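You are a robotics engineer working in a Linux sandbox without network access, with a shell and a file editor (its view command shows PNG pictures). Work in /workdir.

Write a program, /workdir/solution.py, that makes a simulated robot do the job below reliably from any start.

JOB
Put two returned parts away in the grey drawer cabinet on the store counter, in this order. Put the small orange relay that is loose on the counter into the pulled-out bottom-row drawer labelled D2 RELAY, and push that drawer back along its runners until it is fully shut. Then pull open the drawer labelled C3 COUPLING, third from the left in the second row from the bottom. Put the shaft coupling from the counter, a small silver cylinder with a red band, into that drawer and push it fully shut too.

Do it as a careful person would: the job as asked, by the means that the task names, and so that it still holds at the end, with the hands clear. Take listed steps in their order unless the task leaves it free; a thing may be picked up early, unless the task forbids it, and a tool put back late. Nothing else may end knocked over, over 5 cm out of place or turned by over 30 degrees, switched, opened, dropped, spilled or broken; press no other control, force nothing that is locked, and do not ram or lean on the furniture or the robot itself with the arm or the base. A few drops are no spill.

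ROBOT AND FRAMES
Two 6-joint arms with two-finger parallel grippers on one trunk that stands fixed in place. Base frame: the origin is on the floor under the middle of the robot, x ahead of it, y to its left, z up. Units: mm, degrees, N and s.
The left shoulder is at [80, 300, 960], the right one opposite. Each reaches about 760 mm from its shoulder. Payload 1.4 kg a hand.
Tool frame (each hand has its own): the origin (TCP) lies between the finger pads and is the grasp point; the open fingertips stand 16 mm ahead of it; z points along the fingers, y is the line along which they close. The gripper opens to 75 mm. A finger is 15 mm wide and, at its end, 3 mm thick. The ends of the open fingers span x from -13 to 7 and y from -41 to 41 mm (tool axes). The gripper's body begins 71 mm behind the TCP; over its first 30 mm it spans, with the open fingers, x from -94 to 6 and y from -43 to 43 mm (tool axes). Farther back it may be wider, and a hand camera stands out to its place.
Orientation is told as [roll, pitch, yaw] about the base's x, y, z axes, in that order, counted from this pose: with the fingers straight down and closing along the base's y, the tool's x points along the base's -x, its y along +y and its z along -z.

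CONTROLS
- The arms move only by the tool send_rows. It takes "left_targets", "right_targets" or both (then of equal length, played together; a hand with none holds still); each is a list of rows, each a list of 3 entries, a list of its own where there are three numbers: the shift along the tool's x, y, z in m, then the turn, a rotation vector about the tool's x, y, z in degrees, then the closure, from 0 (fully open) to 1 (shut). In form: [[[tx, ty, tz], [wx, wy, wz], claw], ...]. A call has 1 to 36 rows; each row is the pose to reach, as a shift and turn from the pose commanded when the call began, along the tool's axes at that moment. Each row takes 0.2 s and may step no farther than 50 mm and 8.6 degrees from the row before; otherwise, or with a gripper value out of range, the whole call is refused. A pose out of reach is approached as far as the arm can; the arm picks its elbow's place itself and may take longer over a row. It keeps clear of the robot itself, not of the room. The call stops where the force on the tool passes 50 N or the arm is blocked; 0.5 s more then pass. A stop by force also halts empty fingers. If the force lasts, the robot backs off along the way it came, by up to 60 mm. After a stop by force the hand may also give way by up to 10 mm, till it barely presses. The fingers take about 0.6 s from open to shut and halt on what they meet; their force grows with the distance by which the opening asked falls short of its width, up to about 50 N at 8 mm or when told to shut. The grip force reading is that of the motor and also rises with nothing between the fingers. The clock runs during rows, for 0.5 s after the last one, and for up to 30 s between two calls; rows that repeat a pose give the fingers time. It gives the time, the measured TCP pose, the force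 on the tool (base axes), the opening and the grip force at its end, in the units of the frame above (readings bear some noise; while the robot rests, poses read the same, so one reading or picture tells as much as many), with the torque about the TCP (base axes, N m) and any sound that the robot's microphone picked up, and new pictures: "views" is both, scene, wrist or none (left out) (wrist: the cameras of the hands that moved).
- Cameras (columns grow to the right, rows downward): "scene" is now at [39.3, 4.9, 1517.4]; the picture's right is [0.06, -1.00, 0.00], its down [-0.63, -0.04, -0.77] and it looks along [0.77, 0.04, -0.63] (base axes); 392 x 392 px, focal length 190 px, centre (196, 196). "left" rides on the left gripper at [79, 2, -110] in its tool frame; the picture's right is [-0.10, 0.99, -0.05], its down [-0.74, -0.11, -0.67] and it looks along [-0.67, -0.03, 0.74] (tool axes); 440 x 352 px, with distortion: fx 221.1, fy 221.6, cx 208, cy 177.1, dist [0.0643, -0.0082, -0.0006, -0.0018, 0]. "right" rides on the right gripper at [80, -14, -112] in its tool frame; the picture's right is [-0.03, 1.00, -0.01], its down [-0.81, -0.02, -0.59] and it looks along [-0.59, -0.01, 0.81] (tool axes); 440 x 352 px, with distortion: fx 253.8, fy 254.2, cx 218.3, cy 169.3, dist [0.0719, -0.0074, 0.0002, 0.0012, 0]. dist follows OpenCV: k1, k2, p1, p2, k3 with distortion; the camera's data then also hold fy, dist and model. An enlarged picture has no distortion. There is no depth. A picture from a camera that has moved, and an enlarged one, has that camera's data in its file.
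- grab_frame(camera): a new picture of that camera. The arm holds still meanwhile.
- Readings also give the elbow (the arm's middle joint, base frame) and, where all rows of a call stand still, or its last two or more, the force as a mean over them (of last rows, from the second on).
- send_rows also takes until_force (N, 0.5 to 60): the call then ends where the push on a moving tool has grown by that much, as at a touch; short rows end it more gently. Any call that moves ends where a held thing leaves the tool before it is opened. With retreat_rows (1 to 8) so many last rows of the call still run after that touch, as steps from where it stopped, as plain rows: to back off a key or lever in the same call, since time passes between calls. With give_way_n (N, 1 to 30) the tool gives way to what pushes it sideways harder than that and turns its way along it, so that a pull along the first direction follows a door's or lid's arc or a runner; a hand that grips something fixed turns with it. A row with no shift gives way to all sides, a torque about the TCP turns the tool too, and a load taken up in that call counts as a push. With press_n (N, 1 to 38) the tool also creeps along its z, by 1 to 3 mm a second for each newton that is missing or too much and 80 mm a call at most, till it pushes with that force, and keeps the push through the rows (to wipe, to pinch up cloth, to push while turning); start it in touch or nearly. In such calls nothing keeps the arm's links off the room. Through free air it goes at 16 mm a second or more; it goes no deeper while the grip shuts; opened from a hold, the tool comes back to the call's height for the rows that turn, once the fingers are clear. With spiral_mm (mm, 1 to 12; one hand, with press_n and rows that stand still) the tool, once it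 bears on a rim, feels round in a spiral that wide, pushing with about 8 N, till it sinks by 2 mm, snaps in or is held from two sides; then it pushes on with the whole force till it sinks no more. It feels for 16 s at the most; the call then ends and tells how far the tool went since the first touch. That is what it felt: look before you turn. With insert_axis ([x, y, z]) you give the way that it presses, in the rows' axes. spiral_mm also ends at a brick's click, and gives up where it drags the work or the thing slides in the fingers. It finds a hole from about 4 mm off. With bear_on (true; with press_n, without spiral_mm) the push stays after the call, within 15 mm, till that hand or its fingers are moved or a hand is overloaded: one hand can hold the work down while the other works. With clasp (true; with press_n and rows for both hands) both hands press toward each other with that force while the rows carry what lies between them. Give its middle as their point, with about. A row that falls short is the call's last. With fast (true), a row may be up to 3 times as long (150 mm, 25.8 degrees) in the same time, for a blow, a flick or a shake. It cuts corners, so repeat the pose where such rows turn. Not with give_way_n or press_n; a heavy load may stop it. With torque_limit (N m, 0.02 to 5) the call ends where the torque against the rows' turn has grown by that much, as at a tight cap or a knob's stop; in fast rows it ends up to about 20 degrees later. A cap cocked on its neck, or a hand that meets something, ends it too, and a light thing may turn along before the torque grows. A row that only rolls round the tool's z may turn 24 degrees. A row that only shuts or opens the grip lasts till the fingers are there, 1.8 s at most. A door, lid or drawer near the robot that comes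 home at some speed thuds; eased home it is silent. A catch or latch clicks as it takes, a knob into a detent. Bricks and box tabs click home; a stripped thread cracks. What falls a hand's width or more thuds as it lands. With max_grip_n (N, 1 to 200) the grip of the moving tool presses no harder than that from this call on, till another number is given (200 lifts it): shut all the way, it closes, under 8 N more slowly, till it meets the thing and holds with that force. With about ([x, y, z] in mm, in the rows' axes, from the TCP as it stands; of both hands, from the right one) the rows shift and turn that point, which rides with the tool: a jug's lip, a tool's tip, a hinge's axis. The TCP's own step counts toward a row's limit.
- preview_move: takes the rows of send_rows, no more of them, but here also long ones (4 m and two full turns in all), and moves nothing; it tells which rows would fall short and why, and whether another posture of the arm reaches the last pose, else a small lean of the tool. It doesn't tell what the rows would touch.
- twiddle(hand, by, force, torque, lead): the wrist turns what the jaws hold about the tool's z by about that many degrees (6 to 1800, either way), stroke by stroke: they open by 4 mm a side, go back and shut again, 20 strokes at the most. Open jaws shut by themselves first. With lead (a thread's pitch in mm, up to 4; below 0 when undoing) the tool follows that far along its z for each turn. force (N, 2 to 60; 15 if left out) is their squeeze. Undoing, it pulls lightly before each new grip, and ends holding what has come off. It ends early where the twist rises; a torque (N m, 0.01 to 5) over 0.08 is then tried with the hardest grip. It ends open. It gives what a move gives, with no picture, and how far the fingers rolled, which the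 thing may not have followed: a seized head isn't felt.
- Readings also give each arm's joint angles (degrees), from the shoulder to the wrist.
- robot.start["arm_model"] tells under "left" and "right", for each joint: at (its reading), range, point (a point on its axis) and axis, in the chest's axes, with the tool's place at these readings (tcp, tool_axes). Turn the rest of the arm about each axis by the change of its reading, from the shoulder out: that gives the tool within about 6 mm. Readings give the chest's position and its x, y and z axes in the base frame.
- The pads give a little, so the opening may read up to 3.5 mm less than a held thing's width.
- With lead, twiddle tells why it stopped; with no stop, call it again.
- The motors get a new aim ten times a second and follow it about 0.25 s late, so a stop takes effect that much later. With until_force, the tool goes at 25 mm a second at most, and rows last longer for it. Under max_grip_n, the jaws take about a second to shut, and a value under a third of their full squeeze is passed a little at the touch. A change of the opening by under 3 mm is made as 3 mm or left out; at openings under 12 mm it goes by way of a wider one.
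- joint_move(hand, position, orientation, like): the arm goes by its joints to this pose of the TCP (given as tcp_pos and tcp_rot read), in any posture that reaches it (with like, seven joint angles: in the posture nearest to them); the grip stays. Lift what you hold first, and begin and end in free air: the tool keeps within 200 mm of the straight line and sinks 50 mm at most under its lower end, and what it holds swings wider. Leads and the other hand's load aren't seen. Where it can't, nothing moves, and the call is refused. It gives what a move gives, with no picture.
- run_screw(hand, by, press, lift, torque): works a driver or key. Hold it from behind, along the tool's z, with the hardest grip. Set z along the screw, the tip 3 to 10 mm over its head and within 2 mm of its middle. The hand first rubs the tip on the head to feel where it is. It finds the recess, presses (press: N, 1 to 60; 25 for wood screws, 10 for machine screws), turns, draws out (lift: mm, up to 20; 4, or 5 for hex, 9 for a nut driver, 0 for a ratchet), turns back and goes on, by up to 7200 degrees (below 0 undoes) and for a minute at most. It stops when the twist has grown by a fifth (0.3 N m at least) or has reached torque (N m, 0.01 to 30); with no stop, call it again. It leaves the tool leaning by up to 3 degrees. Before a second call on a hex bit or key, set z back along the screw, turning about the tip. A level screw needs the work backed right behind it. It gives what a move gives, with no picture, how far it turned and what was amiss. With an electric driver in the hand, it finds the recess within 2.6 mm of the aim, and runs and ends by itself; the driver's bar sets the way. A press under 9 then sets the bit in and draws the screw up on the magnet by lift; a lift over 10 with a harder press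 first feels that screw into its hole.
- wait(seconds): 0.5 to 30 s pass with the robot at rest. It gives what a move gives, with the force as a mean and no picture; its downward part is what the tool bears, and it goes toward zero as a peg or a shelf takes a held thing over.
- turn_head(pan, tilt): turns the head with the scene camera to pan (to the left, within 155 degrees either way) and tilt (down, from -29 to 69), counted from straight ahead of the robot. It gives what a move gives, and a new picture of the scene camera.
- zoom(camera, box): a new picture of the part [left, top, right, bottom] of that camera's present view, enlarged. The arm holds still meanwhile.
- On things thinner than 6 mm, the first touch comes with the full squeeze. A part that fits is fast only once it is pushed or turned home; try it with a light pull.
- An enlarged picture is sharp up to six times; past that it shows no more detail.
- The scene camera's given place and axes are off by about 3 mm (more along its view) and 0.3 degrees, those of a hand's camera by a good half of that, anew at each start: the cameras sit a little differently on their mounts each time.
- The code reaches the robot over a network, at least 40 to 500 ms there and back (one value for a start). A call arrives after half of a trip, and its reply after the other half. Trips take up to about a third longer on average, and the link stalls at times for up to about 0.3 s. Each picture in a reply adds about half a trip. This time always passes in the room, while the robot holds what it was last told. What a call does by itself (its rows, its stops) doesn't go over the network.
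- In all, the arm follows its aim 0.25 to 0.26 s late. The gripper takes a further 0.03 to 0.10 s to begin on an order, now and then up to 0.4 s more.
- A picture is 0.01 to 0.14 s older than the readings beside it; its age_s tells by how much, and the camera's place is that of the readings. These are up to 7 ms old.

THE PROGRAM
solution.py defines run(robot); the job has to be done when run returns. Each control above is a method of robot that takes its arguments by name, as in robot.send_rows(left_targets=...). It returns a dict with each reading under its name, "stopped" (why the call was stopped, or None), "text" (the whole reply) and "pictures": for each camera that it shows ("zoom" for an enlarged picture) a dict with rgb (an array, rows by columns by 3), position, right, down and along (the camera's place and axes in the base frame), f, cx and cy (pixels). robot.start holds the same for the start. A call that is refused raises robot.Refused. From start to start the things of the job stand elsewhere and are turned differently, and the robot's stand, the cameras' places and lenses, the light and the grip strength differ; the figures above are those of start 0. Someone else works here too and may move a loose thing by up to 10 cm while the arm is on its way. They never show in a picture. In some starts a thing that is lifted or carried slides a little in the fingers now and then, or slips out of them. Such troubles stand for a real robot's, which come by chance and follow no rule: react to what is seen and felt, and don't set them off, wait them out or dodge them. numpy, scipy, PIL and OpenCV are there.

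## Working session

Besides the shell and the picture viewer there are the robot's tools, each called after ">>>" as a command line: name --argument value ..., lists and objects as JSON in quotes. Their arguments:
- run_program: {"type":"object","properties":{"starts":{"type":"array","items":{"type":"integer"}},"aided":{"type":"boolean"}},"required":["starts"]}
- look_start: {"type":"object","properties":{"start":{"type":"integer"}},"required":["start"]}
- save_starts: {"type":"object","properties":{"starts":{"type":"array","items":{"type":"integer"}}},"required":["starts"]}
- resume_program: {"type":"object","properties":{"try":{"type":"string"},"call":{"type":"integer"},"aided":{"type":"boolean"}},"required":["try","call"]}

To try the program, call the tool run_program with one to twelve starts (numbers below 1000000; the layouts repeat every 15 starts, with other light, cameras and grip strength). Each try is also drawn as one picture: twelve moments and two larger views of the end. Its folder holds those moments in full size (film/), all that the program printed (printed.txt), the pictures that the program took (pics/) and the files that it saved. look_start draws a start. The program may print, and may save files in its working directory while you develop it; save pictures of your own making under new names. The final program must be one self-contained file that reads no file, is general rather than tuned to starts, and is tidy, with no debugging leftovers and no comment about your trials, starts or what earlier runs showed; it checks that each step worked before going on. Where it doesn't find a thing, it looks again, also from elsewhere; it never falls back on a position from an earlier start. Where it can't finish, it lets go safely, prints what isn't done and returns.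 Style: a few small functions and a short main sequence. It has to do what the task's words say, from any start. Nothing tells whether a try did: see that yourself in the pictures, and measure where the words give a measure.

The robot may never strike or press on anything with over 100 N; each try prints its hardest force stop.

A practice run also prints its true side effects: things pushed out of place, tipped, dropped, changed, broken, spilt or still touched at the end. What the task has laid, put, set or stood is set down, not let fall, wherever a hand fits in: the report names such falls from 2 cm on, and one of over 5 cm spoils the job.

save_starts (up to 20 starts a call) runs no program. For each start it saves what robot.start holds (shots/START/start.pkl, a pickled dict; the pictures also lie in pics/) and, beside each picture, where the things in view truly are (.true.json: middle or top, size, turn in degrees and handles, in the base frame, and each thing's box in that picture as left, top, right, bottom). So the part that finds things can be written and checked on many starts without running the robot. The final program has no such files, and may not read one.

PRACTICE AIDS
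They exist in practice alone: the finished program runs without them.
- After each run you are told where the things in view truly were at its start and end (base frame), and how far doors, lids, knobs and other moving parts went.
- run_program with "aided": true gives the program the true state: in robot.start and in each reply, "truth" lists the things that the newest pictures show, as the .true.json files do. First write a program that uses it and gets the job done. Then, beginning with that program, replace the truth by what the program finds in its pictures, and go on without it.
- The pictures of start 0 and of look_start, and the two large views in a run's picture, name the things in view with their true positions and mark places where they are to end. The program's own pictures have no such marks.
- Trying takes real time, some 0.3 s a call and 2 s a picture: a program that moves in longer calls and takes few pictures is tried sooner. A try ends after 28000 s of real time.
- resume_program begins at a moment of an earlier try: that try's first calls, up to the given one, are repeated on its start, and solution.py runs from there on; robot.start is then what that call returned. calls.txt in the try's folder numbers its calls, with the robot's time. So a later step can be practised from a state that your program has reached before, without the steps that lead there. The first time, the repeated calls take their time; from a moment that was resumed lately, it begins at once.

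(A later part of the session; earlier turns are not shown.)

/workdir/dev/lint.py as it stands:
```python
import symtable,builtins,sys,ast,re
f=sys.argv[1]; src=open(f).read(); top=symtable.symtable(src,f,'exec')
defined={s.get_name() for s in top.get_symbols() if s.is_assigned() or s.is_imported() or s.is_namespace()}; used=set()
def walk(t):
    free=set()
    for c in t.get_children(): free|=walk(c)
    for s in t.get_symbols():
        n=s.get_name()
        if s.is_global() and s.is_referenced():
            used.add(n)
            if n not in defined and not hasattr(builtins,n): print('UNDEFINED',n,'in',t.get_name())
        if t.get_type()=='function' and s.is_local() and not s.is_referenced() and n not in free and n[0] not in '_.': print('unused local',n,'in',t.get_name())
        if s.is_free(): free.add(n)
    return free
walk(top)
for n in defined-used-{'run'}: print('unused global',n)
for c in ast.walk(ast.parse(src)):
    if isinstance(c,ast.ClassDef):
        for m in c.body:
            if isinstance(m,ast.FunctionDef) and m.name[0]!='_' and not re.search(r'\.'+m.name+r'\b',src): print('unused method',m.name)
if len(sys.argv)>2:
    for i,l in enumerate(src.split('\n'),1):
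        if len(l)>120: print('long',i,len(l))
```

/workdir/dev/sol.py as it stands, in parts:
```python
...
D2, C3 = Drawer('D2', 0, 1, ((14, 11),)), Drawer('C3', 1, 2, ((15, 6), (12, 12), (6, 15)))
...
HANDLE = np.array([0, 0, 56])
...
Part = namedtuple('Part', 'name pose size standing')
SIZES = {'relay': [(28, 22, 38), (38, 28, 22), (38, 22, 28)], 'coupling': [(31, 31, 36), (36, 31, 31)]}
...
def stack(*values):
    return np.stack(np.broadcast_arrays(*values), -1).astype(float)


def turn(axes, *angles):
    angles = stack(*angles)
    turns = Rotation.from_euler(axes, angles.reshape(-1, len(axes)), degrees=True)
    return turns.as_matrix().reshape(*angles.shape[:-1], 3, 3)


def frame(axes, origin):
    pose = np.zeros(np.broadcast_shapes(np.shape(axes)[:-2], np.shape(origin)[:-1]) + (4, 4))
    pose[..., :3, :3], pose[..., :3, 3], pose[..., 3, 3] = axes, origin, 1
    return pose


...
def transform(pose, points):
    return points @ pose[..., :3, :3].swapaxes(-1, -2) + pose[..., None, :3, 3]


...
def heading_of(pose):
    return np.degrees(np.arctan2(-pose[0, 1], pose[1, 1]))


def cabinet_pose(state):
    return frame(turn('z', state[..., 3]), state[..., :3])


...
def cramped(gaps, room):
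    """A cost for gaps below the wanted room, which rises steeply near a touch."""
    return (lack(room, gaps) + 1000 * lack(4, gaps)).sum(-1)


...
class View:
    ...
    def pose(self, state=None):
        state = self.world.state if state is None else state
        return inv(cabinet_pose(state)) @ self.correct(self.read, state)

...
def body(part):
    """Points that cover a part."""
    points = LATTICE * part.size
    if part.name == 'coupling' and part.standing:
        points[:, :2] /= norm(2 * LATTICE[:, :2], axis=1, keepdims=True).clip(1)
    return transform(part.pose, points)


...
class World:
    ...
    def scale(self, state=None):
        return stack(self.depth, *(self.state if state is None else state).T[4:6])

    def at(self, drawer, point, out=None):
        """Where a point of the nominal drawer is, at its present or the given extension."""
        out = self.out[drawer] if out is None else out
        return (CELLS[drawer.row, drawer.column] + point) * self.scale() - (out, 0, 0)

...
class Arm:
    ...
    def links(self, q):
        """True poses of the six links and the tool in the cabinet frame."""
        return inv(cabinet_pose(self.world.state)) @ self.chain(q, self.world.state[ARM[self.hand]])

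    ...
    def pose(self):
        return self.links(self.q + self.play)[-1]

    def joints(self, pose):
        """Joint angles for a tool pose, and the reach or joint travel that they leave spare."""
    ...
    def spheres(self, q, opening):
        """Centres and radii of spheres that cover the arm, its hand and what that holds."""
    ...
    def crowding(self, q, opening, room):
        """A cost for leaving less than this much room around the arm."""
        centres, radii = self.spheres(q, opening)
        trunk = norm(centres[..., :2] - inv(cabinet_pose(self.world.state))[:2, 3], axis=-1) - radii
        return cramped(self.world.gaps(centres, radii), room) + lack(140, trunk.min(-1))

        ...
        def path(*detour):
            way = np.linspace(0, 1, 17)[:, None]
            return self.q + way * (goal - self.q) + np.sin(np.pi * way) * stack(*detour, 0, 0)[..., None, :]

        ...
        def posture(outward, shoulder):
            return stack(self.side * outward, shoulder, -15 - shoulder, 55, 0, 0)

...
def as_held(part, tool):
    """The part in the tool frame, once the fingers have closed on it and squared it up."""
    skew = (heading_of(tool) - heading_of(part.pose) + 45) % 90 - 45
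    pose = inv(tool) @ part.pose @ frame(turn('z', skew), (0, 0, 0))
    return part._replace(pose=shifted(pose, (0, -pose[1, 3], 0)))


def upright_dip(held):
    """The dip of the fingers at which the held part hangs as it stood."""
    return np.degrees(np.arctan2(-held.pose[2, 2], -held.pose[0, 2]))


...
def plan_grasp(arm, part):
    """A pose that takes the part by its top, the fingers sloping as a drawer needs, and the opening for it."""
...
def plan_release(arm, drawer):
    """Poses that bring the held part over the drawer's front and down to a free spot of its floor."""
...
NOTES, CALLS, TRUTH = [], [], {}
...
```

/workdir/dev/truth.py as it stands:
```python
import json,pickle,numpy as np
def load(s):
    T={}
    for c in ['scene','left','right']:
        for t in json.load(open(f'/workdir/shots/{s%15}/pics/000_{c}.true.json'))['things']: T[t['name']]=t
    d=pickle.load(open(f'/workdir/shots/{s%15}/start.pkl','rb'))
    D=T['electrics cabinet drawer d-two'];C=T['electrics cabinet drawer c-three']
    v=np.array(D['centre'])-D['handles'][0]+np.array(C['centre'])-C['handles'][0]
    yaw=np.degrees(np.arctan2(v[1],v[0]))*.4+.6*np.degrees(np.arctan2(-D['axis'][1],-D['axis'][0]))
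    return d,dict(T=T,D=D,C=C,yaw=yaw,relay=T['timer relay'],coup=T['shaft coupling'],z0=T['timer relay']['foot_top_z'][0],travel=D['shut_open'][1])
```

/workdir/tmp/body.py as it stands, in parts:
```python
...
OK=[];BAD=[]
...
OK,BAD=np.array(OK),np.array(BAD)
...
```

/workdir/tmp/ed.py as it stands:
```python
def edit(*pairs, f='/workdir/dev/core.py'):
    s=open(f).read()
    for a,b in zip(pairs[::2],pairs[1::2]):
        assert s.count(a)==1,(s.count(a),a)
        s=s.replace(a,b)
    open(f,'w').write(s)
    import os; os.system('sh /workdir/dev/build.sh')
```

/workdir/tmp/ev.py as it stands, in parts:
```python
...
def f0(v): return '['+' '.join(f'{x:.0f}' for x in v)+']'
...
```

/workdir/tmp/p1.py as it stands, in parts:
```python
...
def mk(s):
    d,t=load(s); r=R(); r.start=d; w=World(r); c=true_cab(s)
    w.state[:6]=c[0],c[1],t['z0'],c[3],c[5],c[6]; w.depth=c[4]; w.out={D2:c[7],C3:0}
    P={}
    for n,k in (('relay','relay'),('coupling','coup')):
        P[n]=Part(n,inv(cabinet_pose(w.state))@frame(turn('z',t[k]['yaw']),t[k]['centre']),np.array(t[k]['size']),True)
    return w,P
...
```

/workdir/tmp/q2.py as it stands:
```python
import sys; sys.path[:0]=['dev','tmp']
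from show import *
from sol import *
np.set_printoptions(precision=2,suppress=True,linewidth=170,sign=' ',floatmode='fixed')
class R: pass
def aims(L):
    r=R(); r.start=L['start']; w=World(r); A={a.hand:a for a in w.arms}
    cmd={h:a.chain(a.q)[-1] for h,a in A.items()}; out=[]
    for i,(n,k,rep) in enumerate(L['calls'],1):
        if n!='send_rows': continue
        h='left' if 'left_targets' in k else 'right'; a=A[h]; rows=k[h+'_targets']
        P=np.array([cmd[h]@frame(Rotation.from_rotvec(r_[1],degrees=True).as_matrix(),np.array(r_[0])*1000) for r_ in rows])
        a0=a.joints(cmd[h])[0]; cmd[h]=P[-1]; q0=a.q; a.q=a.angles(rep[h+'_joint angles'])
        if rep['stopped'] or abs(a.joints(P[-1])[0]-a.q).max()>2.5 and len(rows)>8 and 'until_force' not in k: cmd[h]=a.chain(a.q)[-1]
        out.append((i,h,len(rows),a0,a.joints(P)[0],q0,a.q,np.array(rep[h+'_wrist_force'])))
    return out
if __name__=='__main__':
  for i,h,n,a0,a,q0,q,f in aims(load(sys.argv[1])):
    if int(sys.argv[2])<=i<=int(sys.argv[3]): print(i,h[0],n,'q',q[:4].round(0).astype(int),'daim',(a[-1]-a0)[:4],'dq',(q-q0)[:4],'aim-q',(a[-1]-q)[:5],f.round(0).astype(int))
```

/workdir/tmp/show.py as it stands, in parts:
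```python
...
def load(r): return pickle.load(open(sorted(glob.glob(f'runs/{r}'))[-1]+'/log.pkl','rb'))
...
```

View /workdir/tmp/a.png

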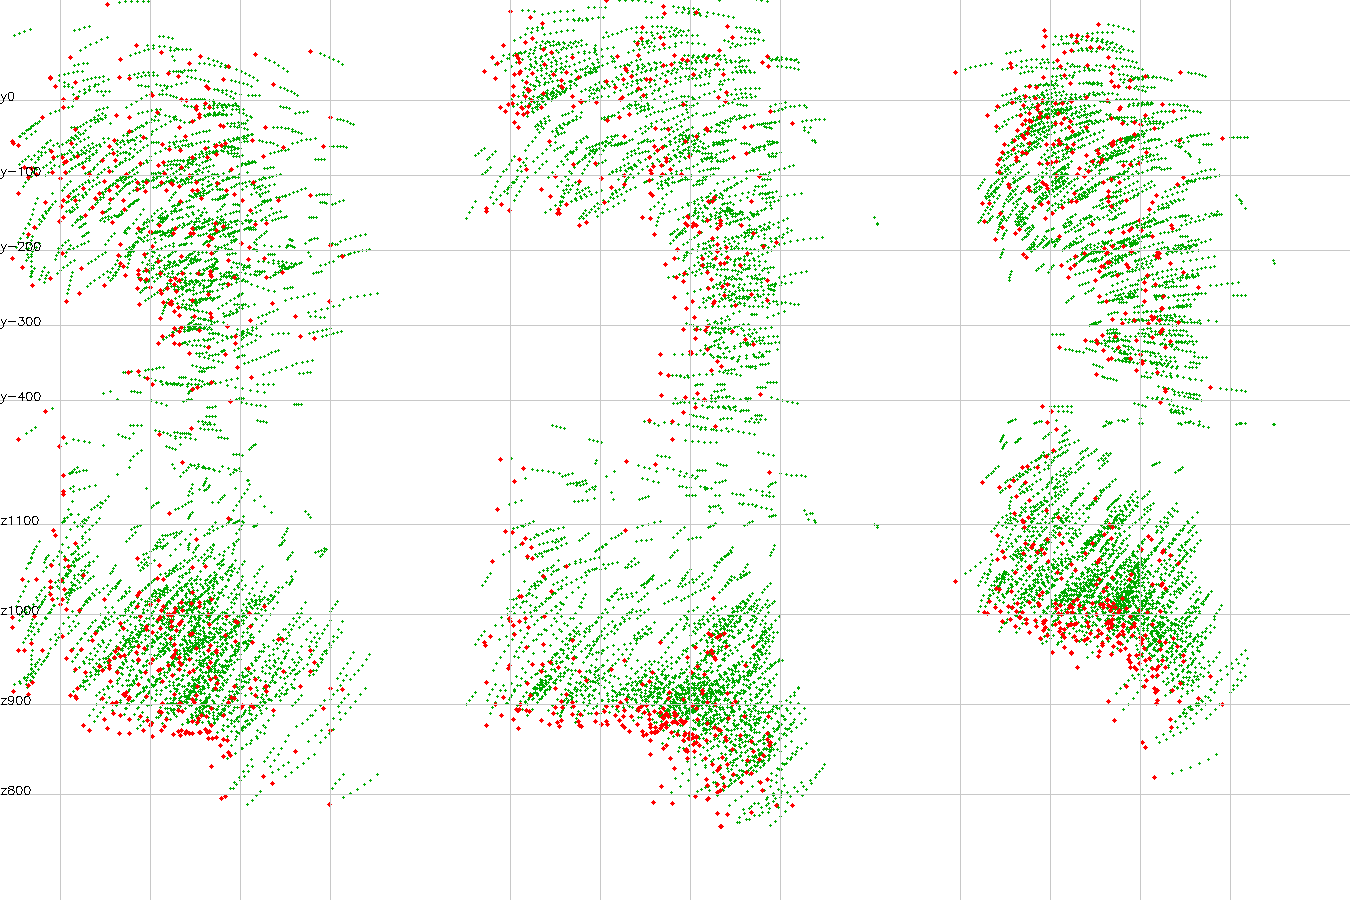

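```bash
cd /workdir && cat > tmp/body2.py <<'E'
import sys; sys.path[:0]=['tmp']
from body import *
def sph(Q):
    c,r=a.spheres(Q,75); return np.float32(c[:,10:]),np.float32(r[10:])
A,B=sph(OK[::2]),sph(BAD)
def box(S,lo,hi):
    b=np.maximum(np.float32(lo)-S[0],S[0]-np.float32(hi)); return (norm(b.clip(0),axis=-1)+b.max(-1).clip(None,0)-S[1]).min(-1)
def gaps(S,p):
    return np.array([box(S,(-400,-p[7],0),(p[0],p[7],p[1])),box(S,(-200,-p[3],0),(p[2],p[3],1600)),box(S,(-0,-300-p[5],0),(p[4],-300+p[5],p[6]))])
def loss(p): return (np.tanh(gaps(B,p).min(0).clip(0)/10)).sum()*10+np.tanh((-gaps(A,p).min(0)).clip(0)/20).sum()
p=np.array([180,865,0,50,120,60,1000,420.])
for st_ in (16,8,4):
    for _ in range(2):
        for i in range(8):
            p=min((p+d*np.eye(8)[i] for d in (0,-st_,st_)),key=loss)
g=gaps(B,p); print(p,np.bincount(g.argmin(0)),np.sort(g.min(0))[-14:],np.percentile(g.min(0),[5,50]),np.percentile(gaps(A,p).min(0),[0,1,5,20]))
print(BAD[g.min(0)>8].round())
for q in ([32.2,-26.6,77.2,-16.2,-1.2,1.7],[31.3,-8.6,78.7,-35.4,-0.5,1.1],[0,-30,15,55,0,0]): print(gaps(sph(np.array([q])),p).T)
E
time python3 tmp/body2.py
```

```text
[ 164.0  861.0  -20.0   26.0  120.0   52.0 1012.0  436.0] [154  45  59] [-0.7 -0.6 -0.6 -0.3 -0.3 -0.2  0.0  0.2  0.3  0.5  0.6  1.0  2.3  4.5] [-19.7  -6.0] [-23.9 -13.8  -2.3   8.7]
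[]
[[ -7.1 252.2  31.9]]
[[ -1.0 262.6  47.9]]
[[256.0 318.1 117.5]]
real	0m7.395s
user	0m7.571s
sys	0m0.024s
```

```bash
cd /workdir && sed -i "s/and n\[0\] not in '_.'/and n[0] not in '_.' and n not in 'along loose lefts y view part links'.split()/; s/defined-used-{'run'}/defined-used-{'run','row'}/" dev/lint.py && PYTHONPATH=tmp python3 - <<'E'
from ed import edit
edit("""          ((9, 26, -57), (-98, 26, -56)), ((10, 26, -70), (-98, 26, -70))]
""","""          ((9, 26, -57), (-98, 26, -56)), ((10, 26, -70), (-98, 26, -70))]
TRUNK_BOXES = [((-400, -440, -900), (166, 440, -97)), ((-200, -40, -97), (0, 40, 700)),  # from the chest: table, mast
               ((0, 246, -97), (122, 354, 54)), ((0, -354, -97), (122, -246, 54))]  # shoulders
""",
"""def lack(wanted, have):""",'''def box_gaps(boxes, centres, radii):
    """Least distance from a set of spheres to each box; negative inside it."""
    centres, gaps = np.ascontiguousarray(np.moveaxis(centres, -1, -2), np.float32), []
    for low, high in np.float32(boxes)[..., None]:
        beyond = np.maximum(low - centres, centres - high)
        gaps.append((norm(beyond.clip(0), axis=-2) + beyond.max(-2).clip(None, 0) - radii).min(-1))
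    return np.stack(gaps, -1)


def lack(wanted, have):''',
'''        """Least distance from a set of spheres to each obstacle; negative inside it."""''','''        """Least distance from a set of spheres to each obstacle."""''',
"""        points, gaps = np.ascontiguousarray(np.moveaxis(points, -1, -2), np.float32), []
        for low, high in np.float32(np.concatenate(boxes))[..., None]:
            beyond = np.maximum(low - points, points - high)
            gaps.append((norm(beyond.clip(0), axis=-2) + beyond.max(-2).clip(None, 0) - radii).min(-1))
        return np.stack(gaps, -1)
""","""        return box_gaps(np.concatenate(boxes), points, radii)
""",
'''    def crowding(self, q, opening, room):
        """A cost for leaving less than this much room around the arm."""
        centres, radii = self.spheres(q, opening)
        trunk = norm(centres[..., :2] - inv(cabinet_pose(self.world.state))[:2, 3], axis=-1) - radii
        return cramped(self.world.gaps(centres, radii), room) + lack(140, trunk.min(-1))
''','''    def gaps(self, q, opening):
        """The gaps between the arm and each obstacle, and between its hand and the trunk."""
        centres, radii = self.spheres(q, opening)
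        hand = transform(cabinet_pose(self.world.state), centres[..., radii < 35, :]) - self.chest
        return np.concatenate([self.world.gaps(centres, radii), box_gaps(TRUNK_BOXES, hand, radii[radii < 35])], -1)
''',
"return self.crowding(q, opening, room) + 10","return cramped(self.gaps(q, opening), room) + 10",
"self.world.gaps(*self.spheres(q, opening)).min() > room","self.gaps(q, opening).min() > room",
"crowding = self.crowding(q, self.width, 60 if self.held else 45)","crowding = cramped(self.gaps(q, self.width), 60 if self.held else 45)",
"self.world.gaps(*self.spheres(route, self.width)).min(1)","self.gaps(route, self.width).min(1)",
"self.crowding(posture(outward, shoulder), 75, 70)","cramped(self.gaps(posture(outward, shoulder), 75), 70)",
"""        self.base = np.add(start['chest position'], (60, 300 * self.side, 0))
""","""        self.chest = np.array(start['chest position'])
        self.base = self.chest + (60, 300 * self.side, 0)
""")
E
cat tmp/p1.py; python3 - <<'E'
import json,glob
t=json.load(open(sorted(glob.glob('/workdir/shots/14/pics/*scene*.true.json')+glob.glob('/workdir/shots/14/*scene*.true.json'))[0]))
t=t if isinstance(t,list) else t['things']
print([x for x in t if 'counter' in x['name'] or x['name'] in ('timer relay','camera cable')]); print({x['name'] for x in t if 'drawer' not in x['name']})
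E
```

```text
import sys,time; sys.path[:0]=['dev','tmp']
import sol; from sol import *
from vis0 import true_cab
from truth import load
class R: pass
def mk(s):
    d,t=load(s); r=R(); r.start=d; w=World(r); c=true_cab(s)
    w.state[:6]=c[0],c[1],t['z0'],c[3],c[5],c[6]; w.depth=c[4]; w.out={D2:c[7],C3:0}
    P={}
    for n,k in (('relay','relay'),('coupling','coup')):
        P[n]=Part(n,inv(cabinet_pose(w.state))@frame(turn('z',t[k]['yaw']),t[k]['centre']),np.array(t[k]['size']),True)
    return w,P
def one(s):
    w,P=mk(s); o=[]
    for n,dr,sk in (('relay',D2,0),('relay',D2,90),('coupling',C3,0)):
        if dr is C3: w.out={D2:0,C3:150*w.depth}
        w.loose={'coupling':P['coupling']} if dr is D2 else {}
        arm=min(w.arms,key=lambda a:norm(a.links(a.q)[0,:3,3]-w.at(dr,HANDLE,0)))
        p=P[n]; arm.held=as_held(p,frame(turn('ZY',heading_of(p.pose)+sk,37)@AHEAD,(*p.pose[:2,3],p.size[2]-3)))
        t=time.time(); plan_release(arm,dr); arm.held=None
        o.append(f'{s} {n[0]}{sk} {arm.hand[0]} {NOTES[-1][1][8:]} {time.time()-t:.0f}s')
    return '\n'.join(o)
if __name__=='__main__':
    from multiprocessing import Pool
    print('\n'.join(Pool().map(one,range(15))))
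[{'name': 'timer relay', 'centre': [360.0, -116.0, 817.0], 'size': [26.0, 21.0, 36.0], 'yaw': -36.0, 'tilt': 0, 'foot_top_z': [799.0, 835.0], 'box': [182, 246, 189, 256]}, {'name': 'camera cable', 'centre': [623.0, -569.0, 804.0], 'corners': [[639.0, -512.0, 803.0], [572.0, -546.0, 802.0], [618.0, -632.0, 803.0], [688.0, -601.0, 802.0]], 'top_z': 808.0, 'box': [232, 181, 251, 192]}]
{'plug-in relay', 'timer relay', 'pre-inked stamp', 'shaft coupling', 'issue card', 'camera cable'}
```

```bash
cd /workdir && export OMP_NUM_THREADS=1 && cat > tmp/mc.py <<'E'
import sys; sys.path[:0]=['dev','tmp']
from p1 import *
from ev import f0
def case(i):
    rng=np.random.default_rng(i); s=i%15; w,P=mk(s); n,dr=(('relay',D2),('coupling',C3))[i//15%2]
    if dr is C3: w.out={D2:0,C3:150*w.depth}
    w.loose={'coupling':P['coupling']} if dr is D2 else {}
    arm=min(w.arms,key=lambda a:norm(a.links(a.q)[0,:3,3]-w.at(dr,HANDLE,0))); p=P[n]
    k=rng.integers(1,len(SIZES[n])) if i//30%2 else 0; size=np.array(SIZES[n][k])*w.scale().mean()
    while 1:
        a=rng.uniform(0,7); xy=p.pose[:2,3]+(rng.uniform(0,60) if k else rng.uniform(50,100))*np.array([np.cos(a),np.sin(a)])
        q=Part(n,frame(turn('z',rng.uniform(0,180)),(*xy,size[2]/2)),size,k==0)
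        if xy[0]>-350 and w.gaps(body(q)).min()>8: return w,arm,dr,q
def one(i):
    w,arm,dr,q=case(i); g,op=plan_grasp(arm,q); txt=f'{i} L{i%15} {q.name[0]} {"st" if q.standing else "ly"} {f0(q.pose[:2,3])} y{heading_of(q.pose):.0f}'
    if not op: return txt+' NOGRASP',1
    arm.held=as_held(q,g); sk=(heading_of(g)-heading_of(q.pose)+90)%180-90; ud=upright_dip(arm.held)
    ps=np.array(plan_release(arm,dr)); qq,sp=arm.joints(ps); gap=arm.gaps(qq,np.ptp(body(arm.held)[:,1])+6).min()
    b=[float(x) for x in NOTES[-1][1].split('[')[1].split(']')[0].split()]
    skew=min(abs(sk),90-abs(sk))*(q.name=='relay' or not q.standing)
    return txt+f' skew{sk:.0f} dip{ud:.0f} {f0(b)} gap{gap:.0f} spare{sp.min():.0f}',int(gap<3.3 or sp.min()<3 or b[4]>38 or skew>15 or ud>55)
if __name__=='__main__':
    from multiprocessing import Pool
    o=Pool(2).map(one,eval(sys.argv[1]),1); print(*[t for t,b in o if b or len(o)<25],len(o),sep='\n')
E
time python3 tmp/mc.py 'range(120)'; python3 - <<'E'
import sys,os; sys.path[:0]=['/workdir/dev','/workdir/tmp']
from truth import load
print([(s,load(int(s))[1]['relay']['tilt'],load(int(s))[1]['coup']['tilt']) for s in os.listdir('/workdir/shots') if load(int(s))[1]['relay']['tilt'] or load(int(s))[1]['coup']['tilt']])
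E
```

```text
Still running in the background as job /tmp/bash_jobs.1000/9a1b71d88794 (pid 4596).
```

```bash
top -bn1 | head -12 | cut -c1-90; cat /tmp/bash_jobs.1000/9a1b71d88794/stdout /tmp/bash_jobs.1000/9a1b71d88794/stderr
```

```text
top - 18:47:28 up  2:51,  0 users,  load average: 2.04, 2.01, 1.74
Tasks: 91 total, 3 running, 88 sleep, 0 d-sleep, 0 stopped, 0 zombie
%Cpu(s): 97.7 us,  2.3 sy,  0.0 ni,  0.0 id,  0.0 wa,  0.0 hi,  0.0 si,  0.0 st 
MiB Mem :   3983.7 total,   3676.5 free,    370.1 used,    122.3 buff/cache     
MiB Swap:      0.0 total,      0.0 free,      0.0 used.   3613.6 avail Mem 

  PID USER      PR  NI    VIRT    RES    SHR S  %CPU  %MEM     TIME+ COMMAND
 4601 agent     20   0  382536  61192  14268 R 100.0   1.5  23:34.32 python3.13
 4600 agent     20   0  382536  61196  14304 R  97.3   1.5  23:31.49 python3.13
    1 root      10 -10   65256  13324  10060 S   4.9   0.3   0:33.34 process_a+
    2 root      20   0       0      0      0 S   0.0   0.0   0:00.00 kthreadd
    3 root      20   0       0      0      0 S   0.0   0.0   0:00.00 pool_work+
```

```bash
cd /workdir && export OMP_NUM_THREADS=1; kill -- -$(cat /tmp/bash_jobs.1000/9a1b71d88794/pid); python3 - <<'E'
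import sys,os; sys.path[:0]=['/workdir/dev','/workdir/tmp']
from p1 import *
from ev import f0
print([(s,load(int(s))[1]['relay']['tilt'],load(int(s))[1]['coup']['tilt']) for s in os.listdir('/workdir/shots') if load(int(s))[1]['relay']['tilt'] or load(int(s))[1]['coup']['tilt']])
for s in range(15):
    w,P=mk(s); print(s,f0(w.state[:4]),f0(P['relay'].pose[:2,3]),f0(P['coupling'].pose[:2,3]),end=' | ')
E
sed -i 's/if xy\[0\]>-350 and/if xy[0]>min(-350,p.pose[0,3]-20) and/' tmp/mc.py; time timeout 200 python3 tmp/mc.py '[14,29,44,59]'
```

```text
[]
0 [707 -7 898 2] [-281 -16] [-196 -147] | 1 [683 -25 808 -2] [-142 -113] [-215 -146] | 2 [665 -33 802 -4] [-202 -22] [-189 -130] | 3 [818 -151 785 -2] [-277 -50] [-247 -142] | 4 [762 -28 876 2] [-346 -73] [-329 -133] | 5 [670 -512 903 -43] [-320 -67] [-350 -136] | 6 [220 -839 926 -85] [-258 -20] [-186 -183] | 7 [721 111 870 -1] [-353 -55] [-319 -164] | 8 [655 -43 812 -4] [-190 -80] [-264 -159] | 9 [616 -78 802 -4] [-320 -104] [-259 -124] | 10 [565 394 777 38] [-176 -16] [-136 -110] | 11 [730 171 895 7] [-270 -40] [-185 -157] | 12 [644 -38 793 -6] [-250 -38] [-120 -128] | 13 [690 -23 813 -5] [-288 -30] [-243 -152] | 14 [621 -26 799 -1] [-259 -94] [-308 -131] | 
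real	3m20.007s
user	0m0.324s
sys	0m0.033s
```

```bash
cd /workdir && export OMP_NUM_THREADS=1; sed -i 's/w.gaps(body(q)).min()>8/w.gaps(body(q))[1:].min()>8/' tmp/mc.py; time timeout 570 python3 tmp/mc.py 'range(120)'
```

```text
10 L10 r st [-138 49] y24 skew-52 dip34 [125 0 0 31 11] gap5 spare91
27 L12 c st [-109 -193] y22 NOGRASP
34 L4 r ly [-331 -75] y117 skew-15 dip44 [140 -18 14 15 35] gap4 spare7
51 L6 c ly [-168 -177] y46 skew-18 dip34 [132 2 -42 26 24] gap4 spare27
55 L10 c ly [-89 -133] y39 NOGRASP
56 L11 c ly [-185 -158] y177 skew0 dip38 [136 17 -37 3 44] gap4 spare4
57 L12 c ly [-118 -156] y151 NOGRASP
85 L10 c st [-66 -87] y83 NOGRASP
116 L11 c ly [-166 -108] y172 skew0 dip37 [136 17 -38 3 43] gap4 spare4
117 L12 c ly [-111 -129] y109 NOGRASP
120
real	6m6.609s
user	11m43.350s
sys	0m18.510s
```

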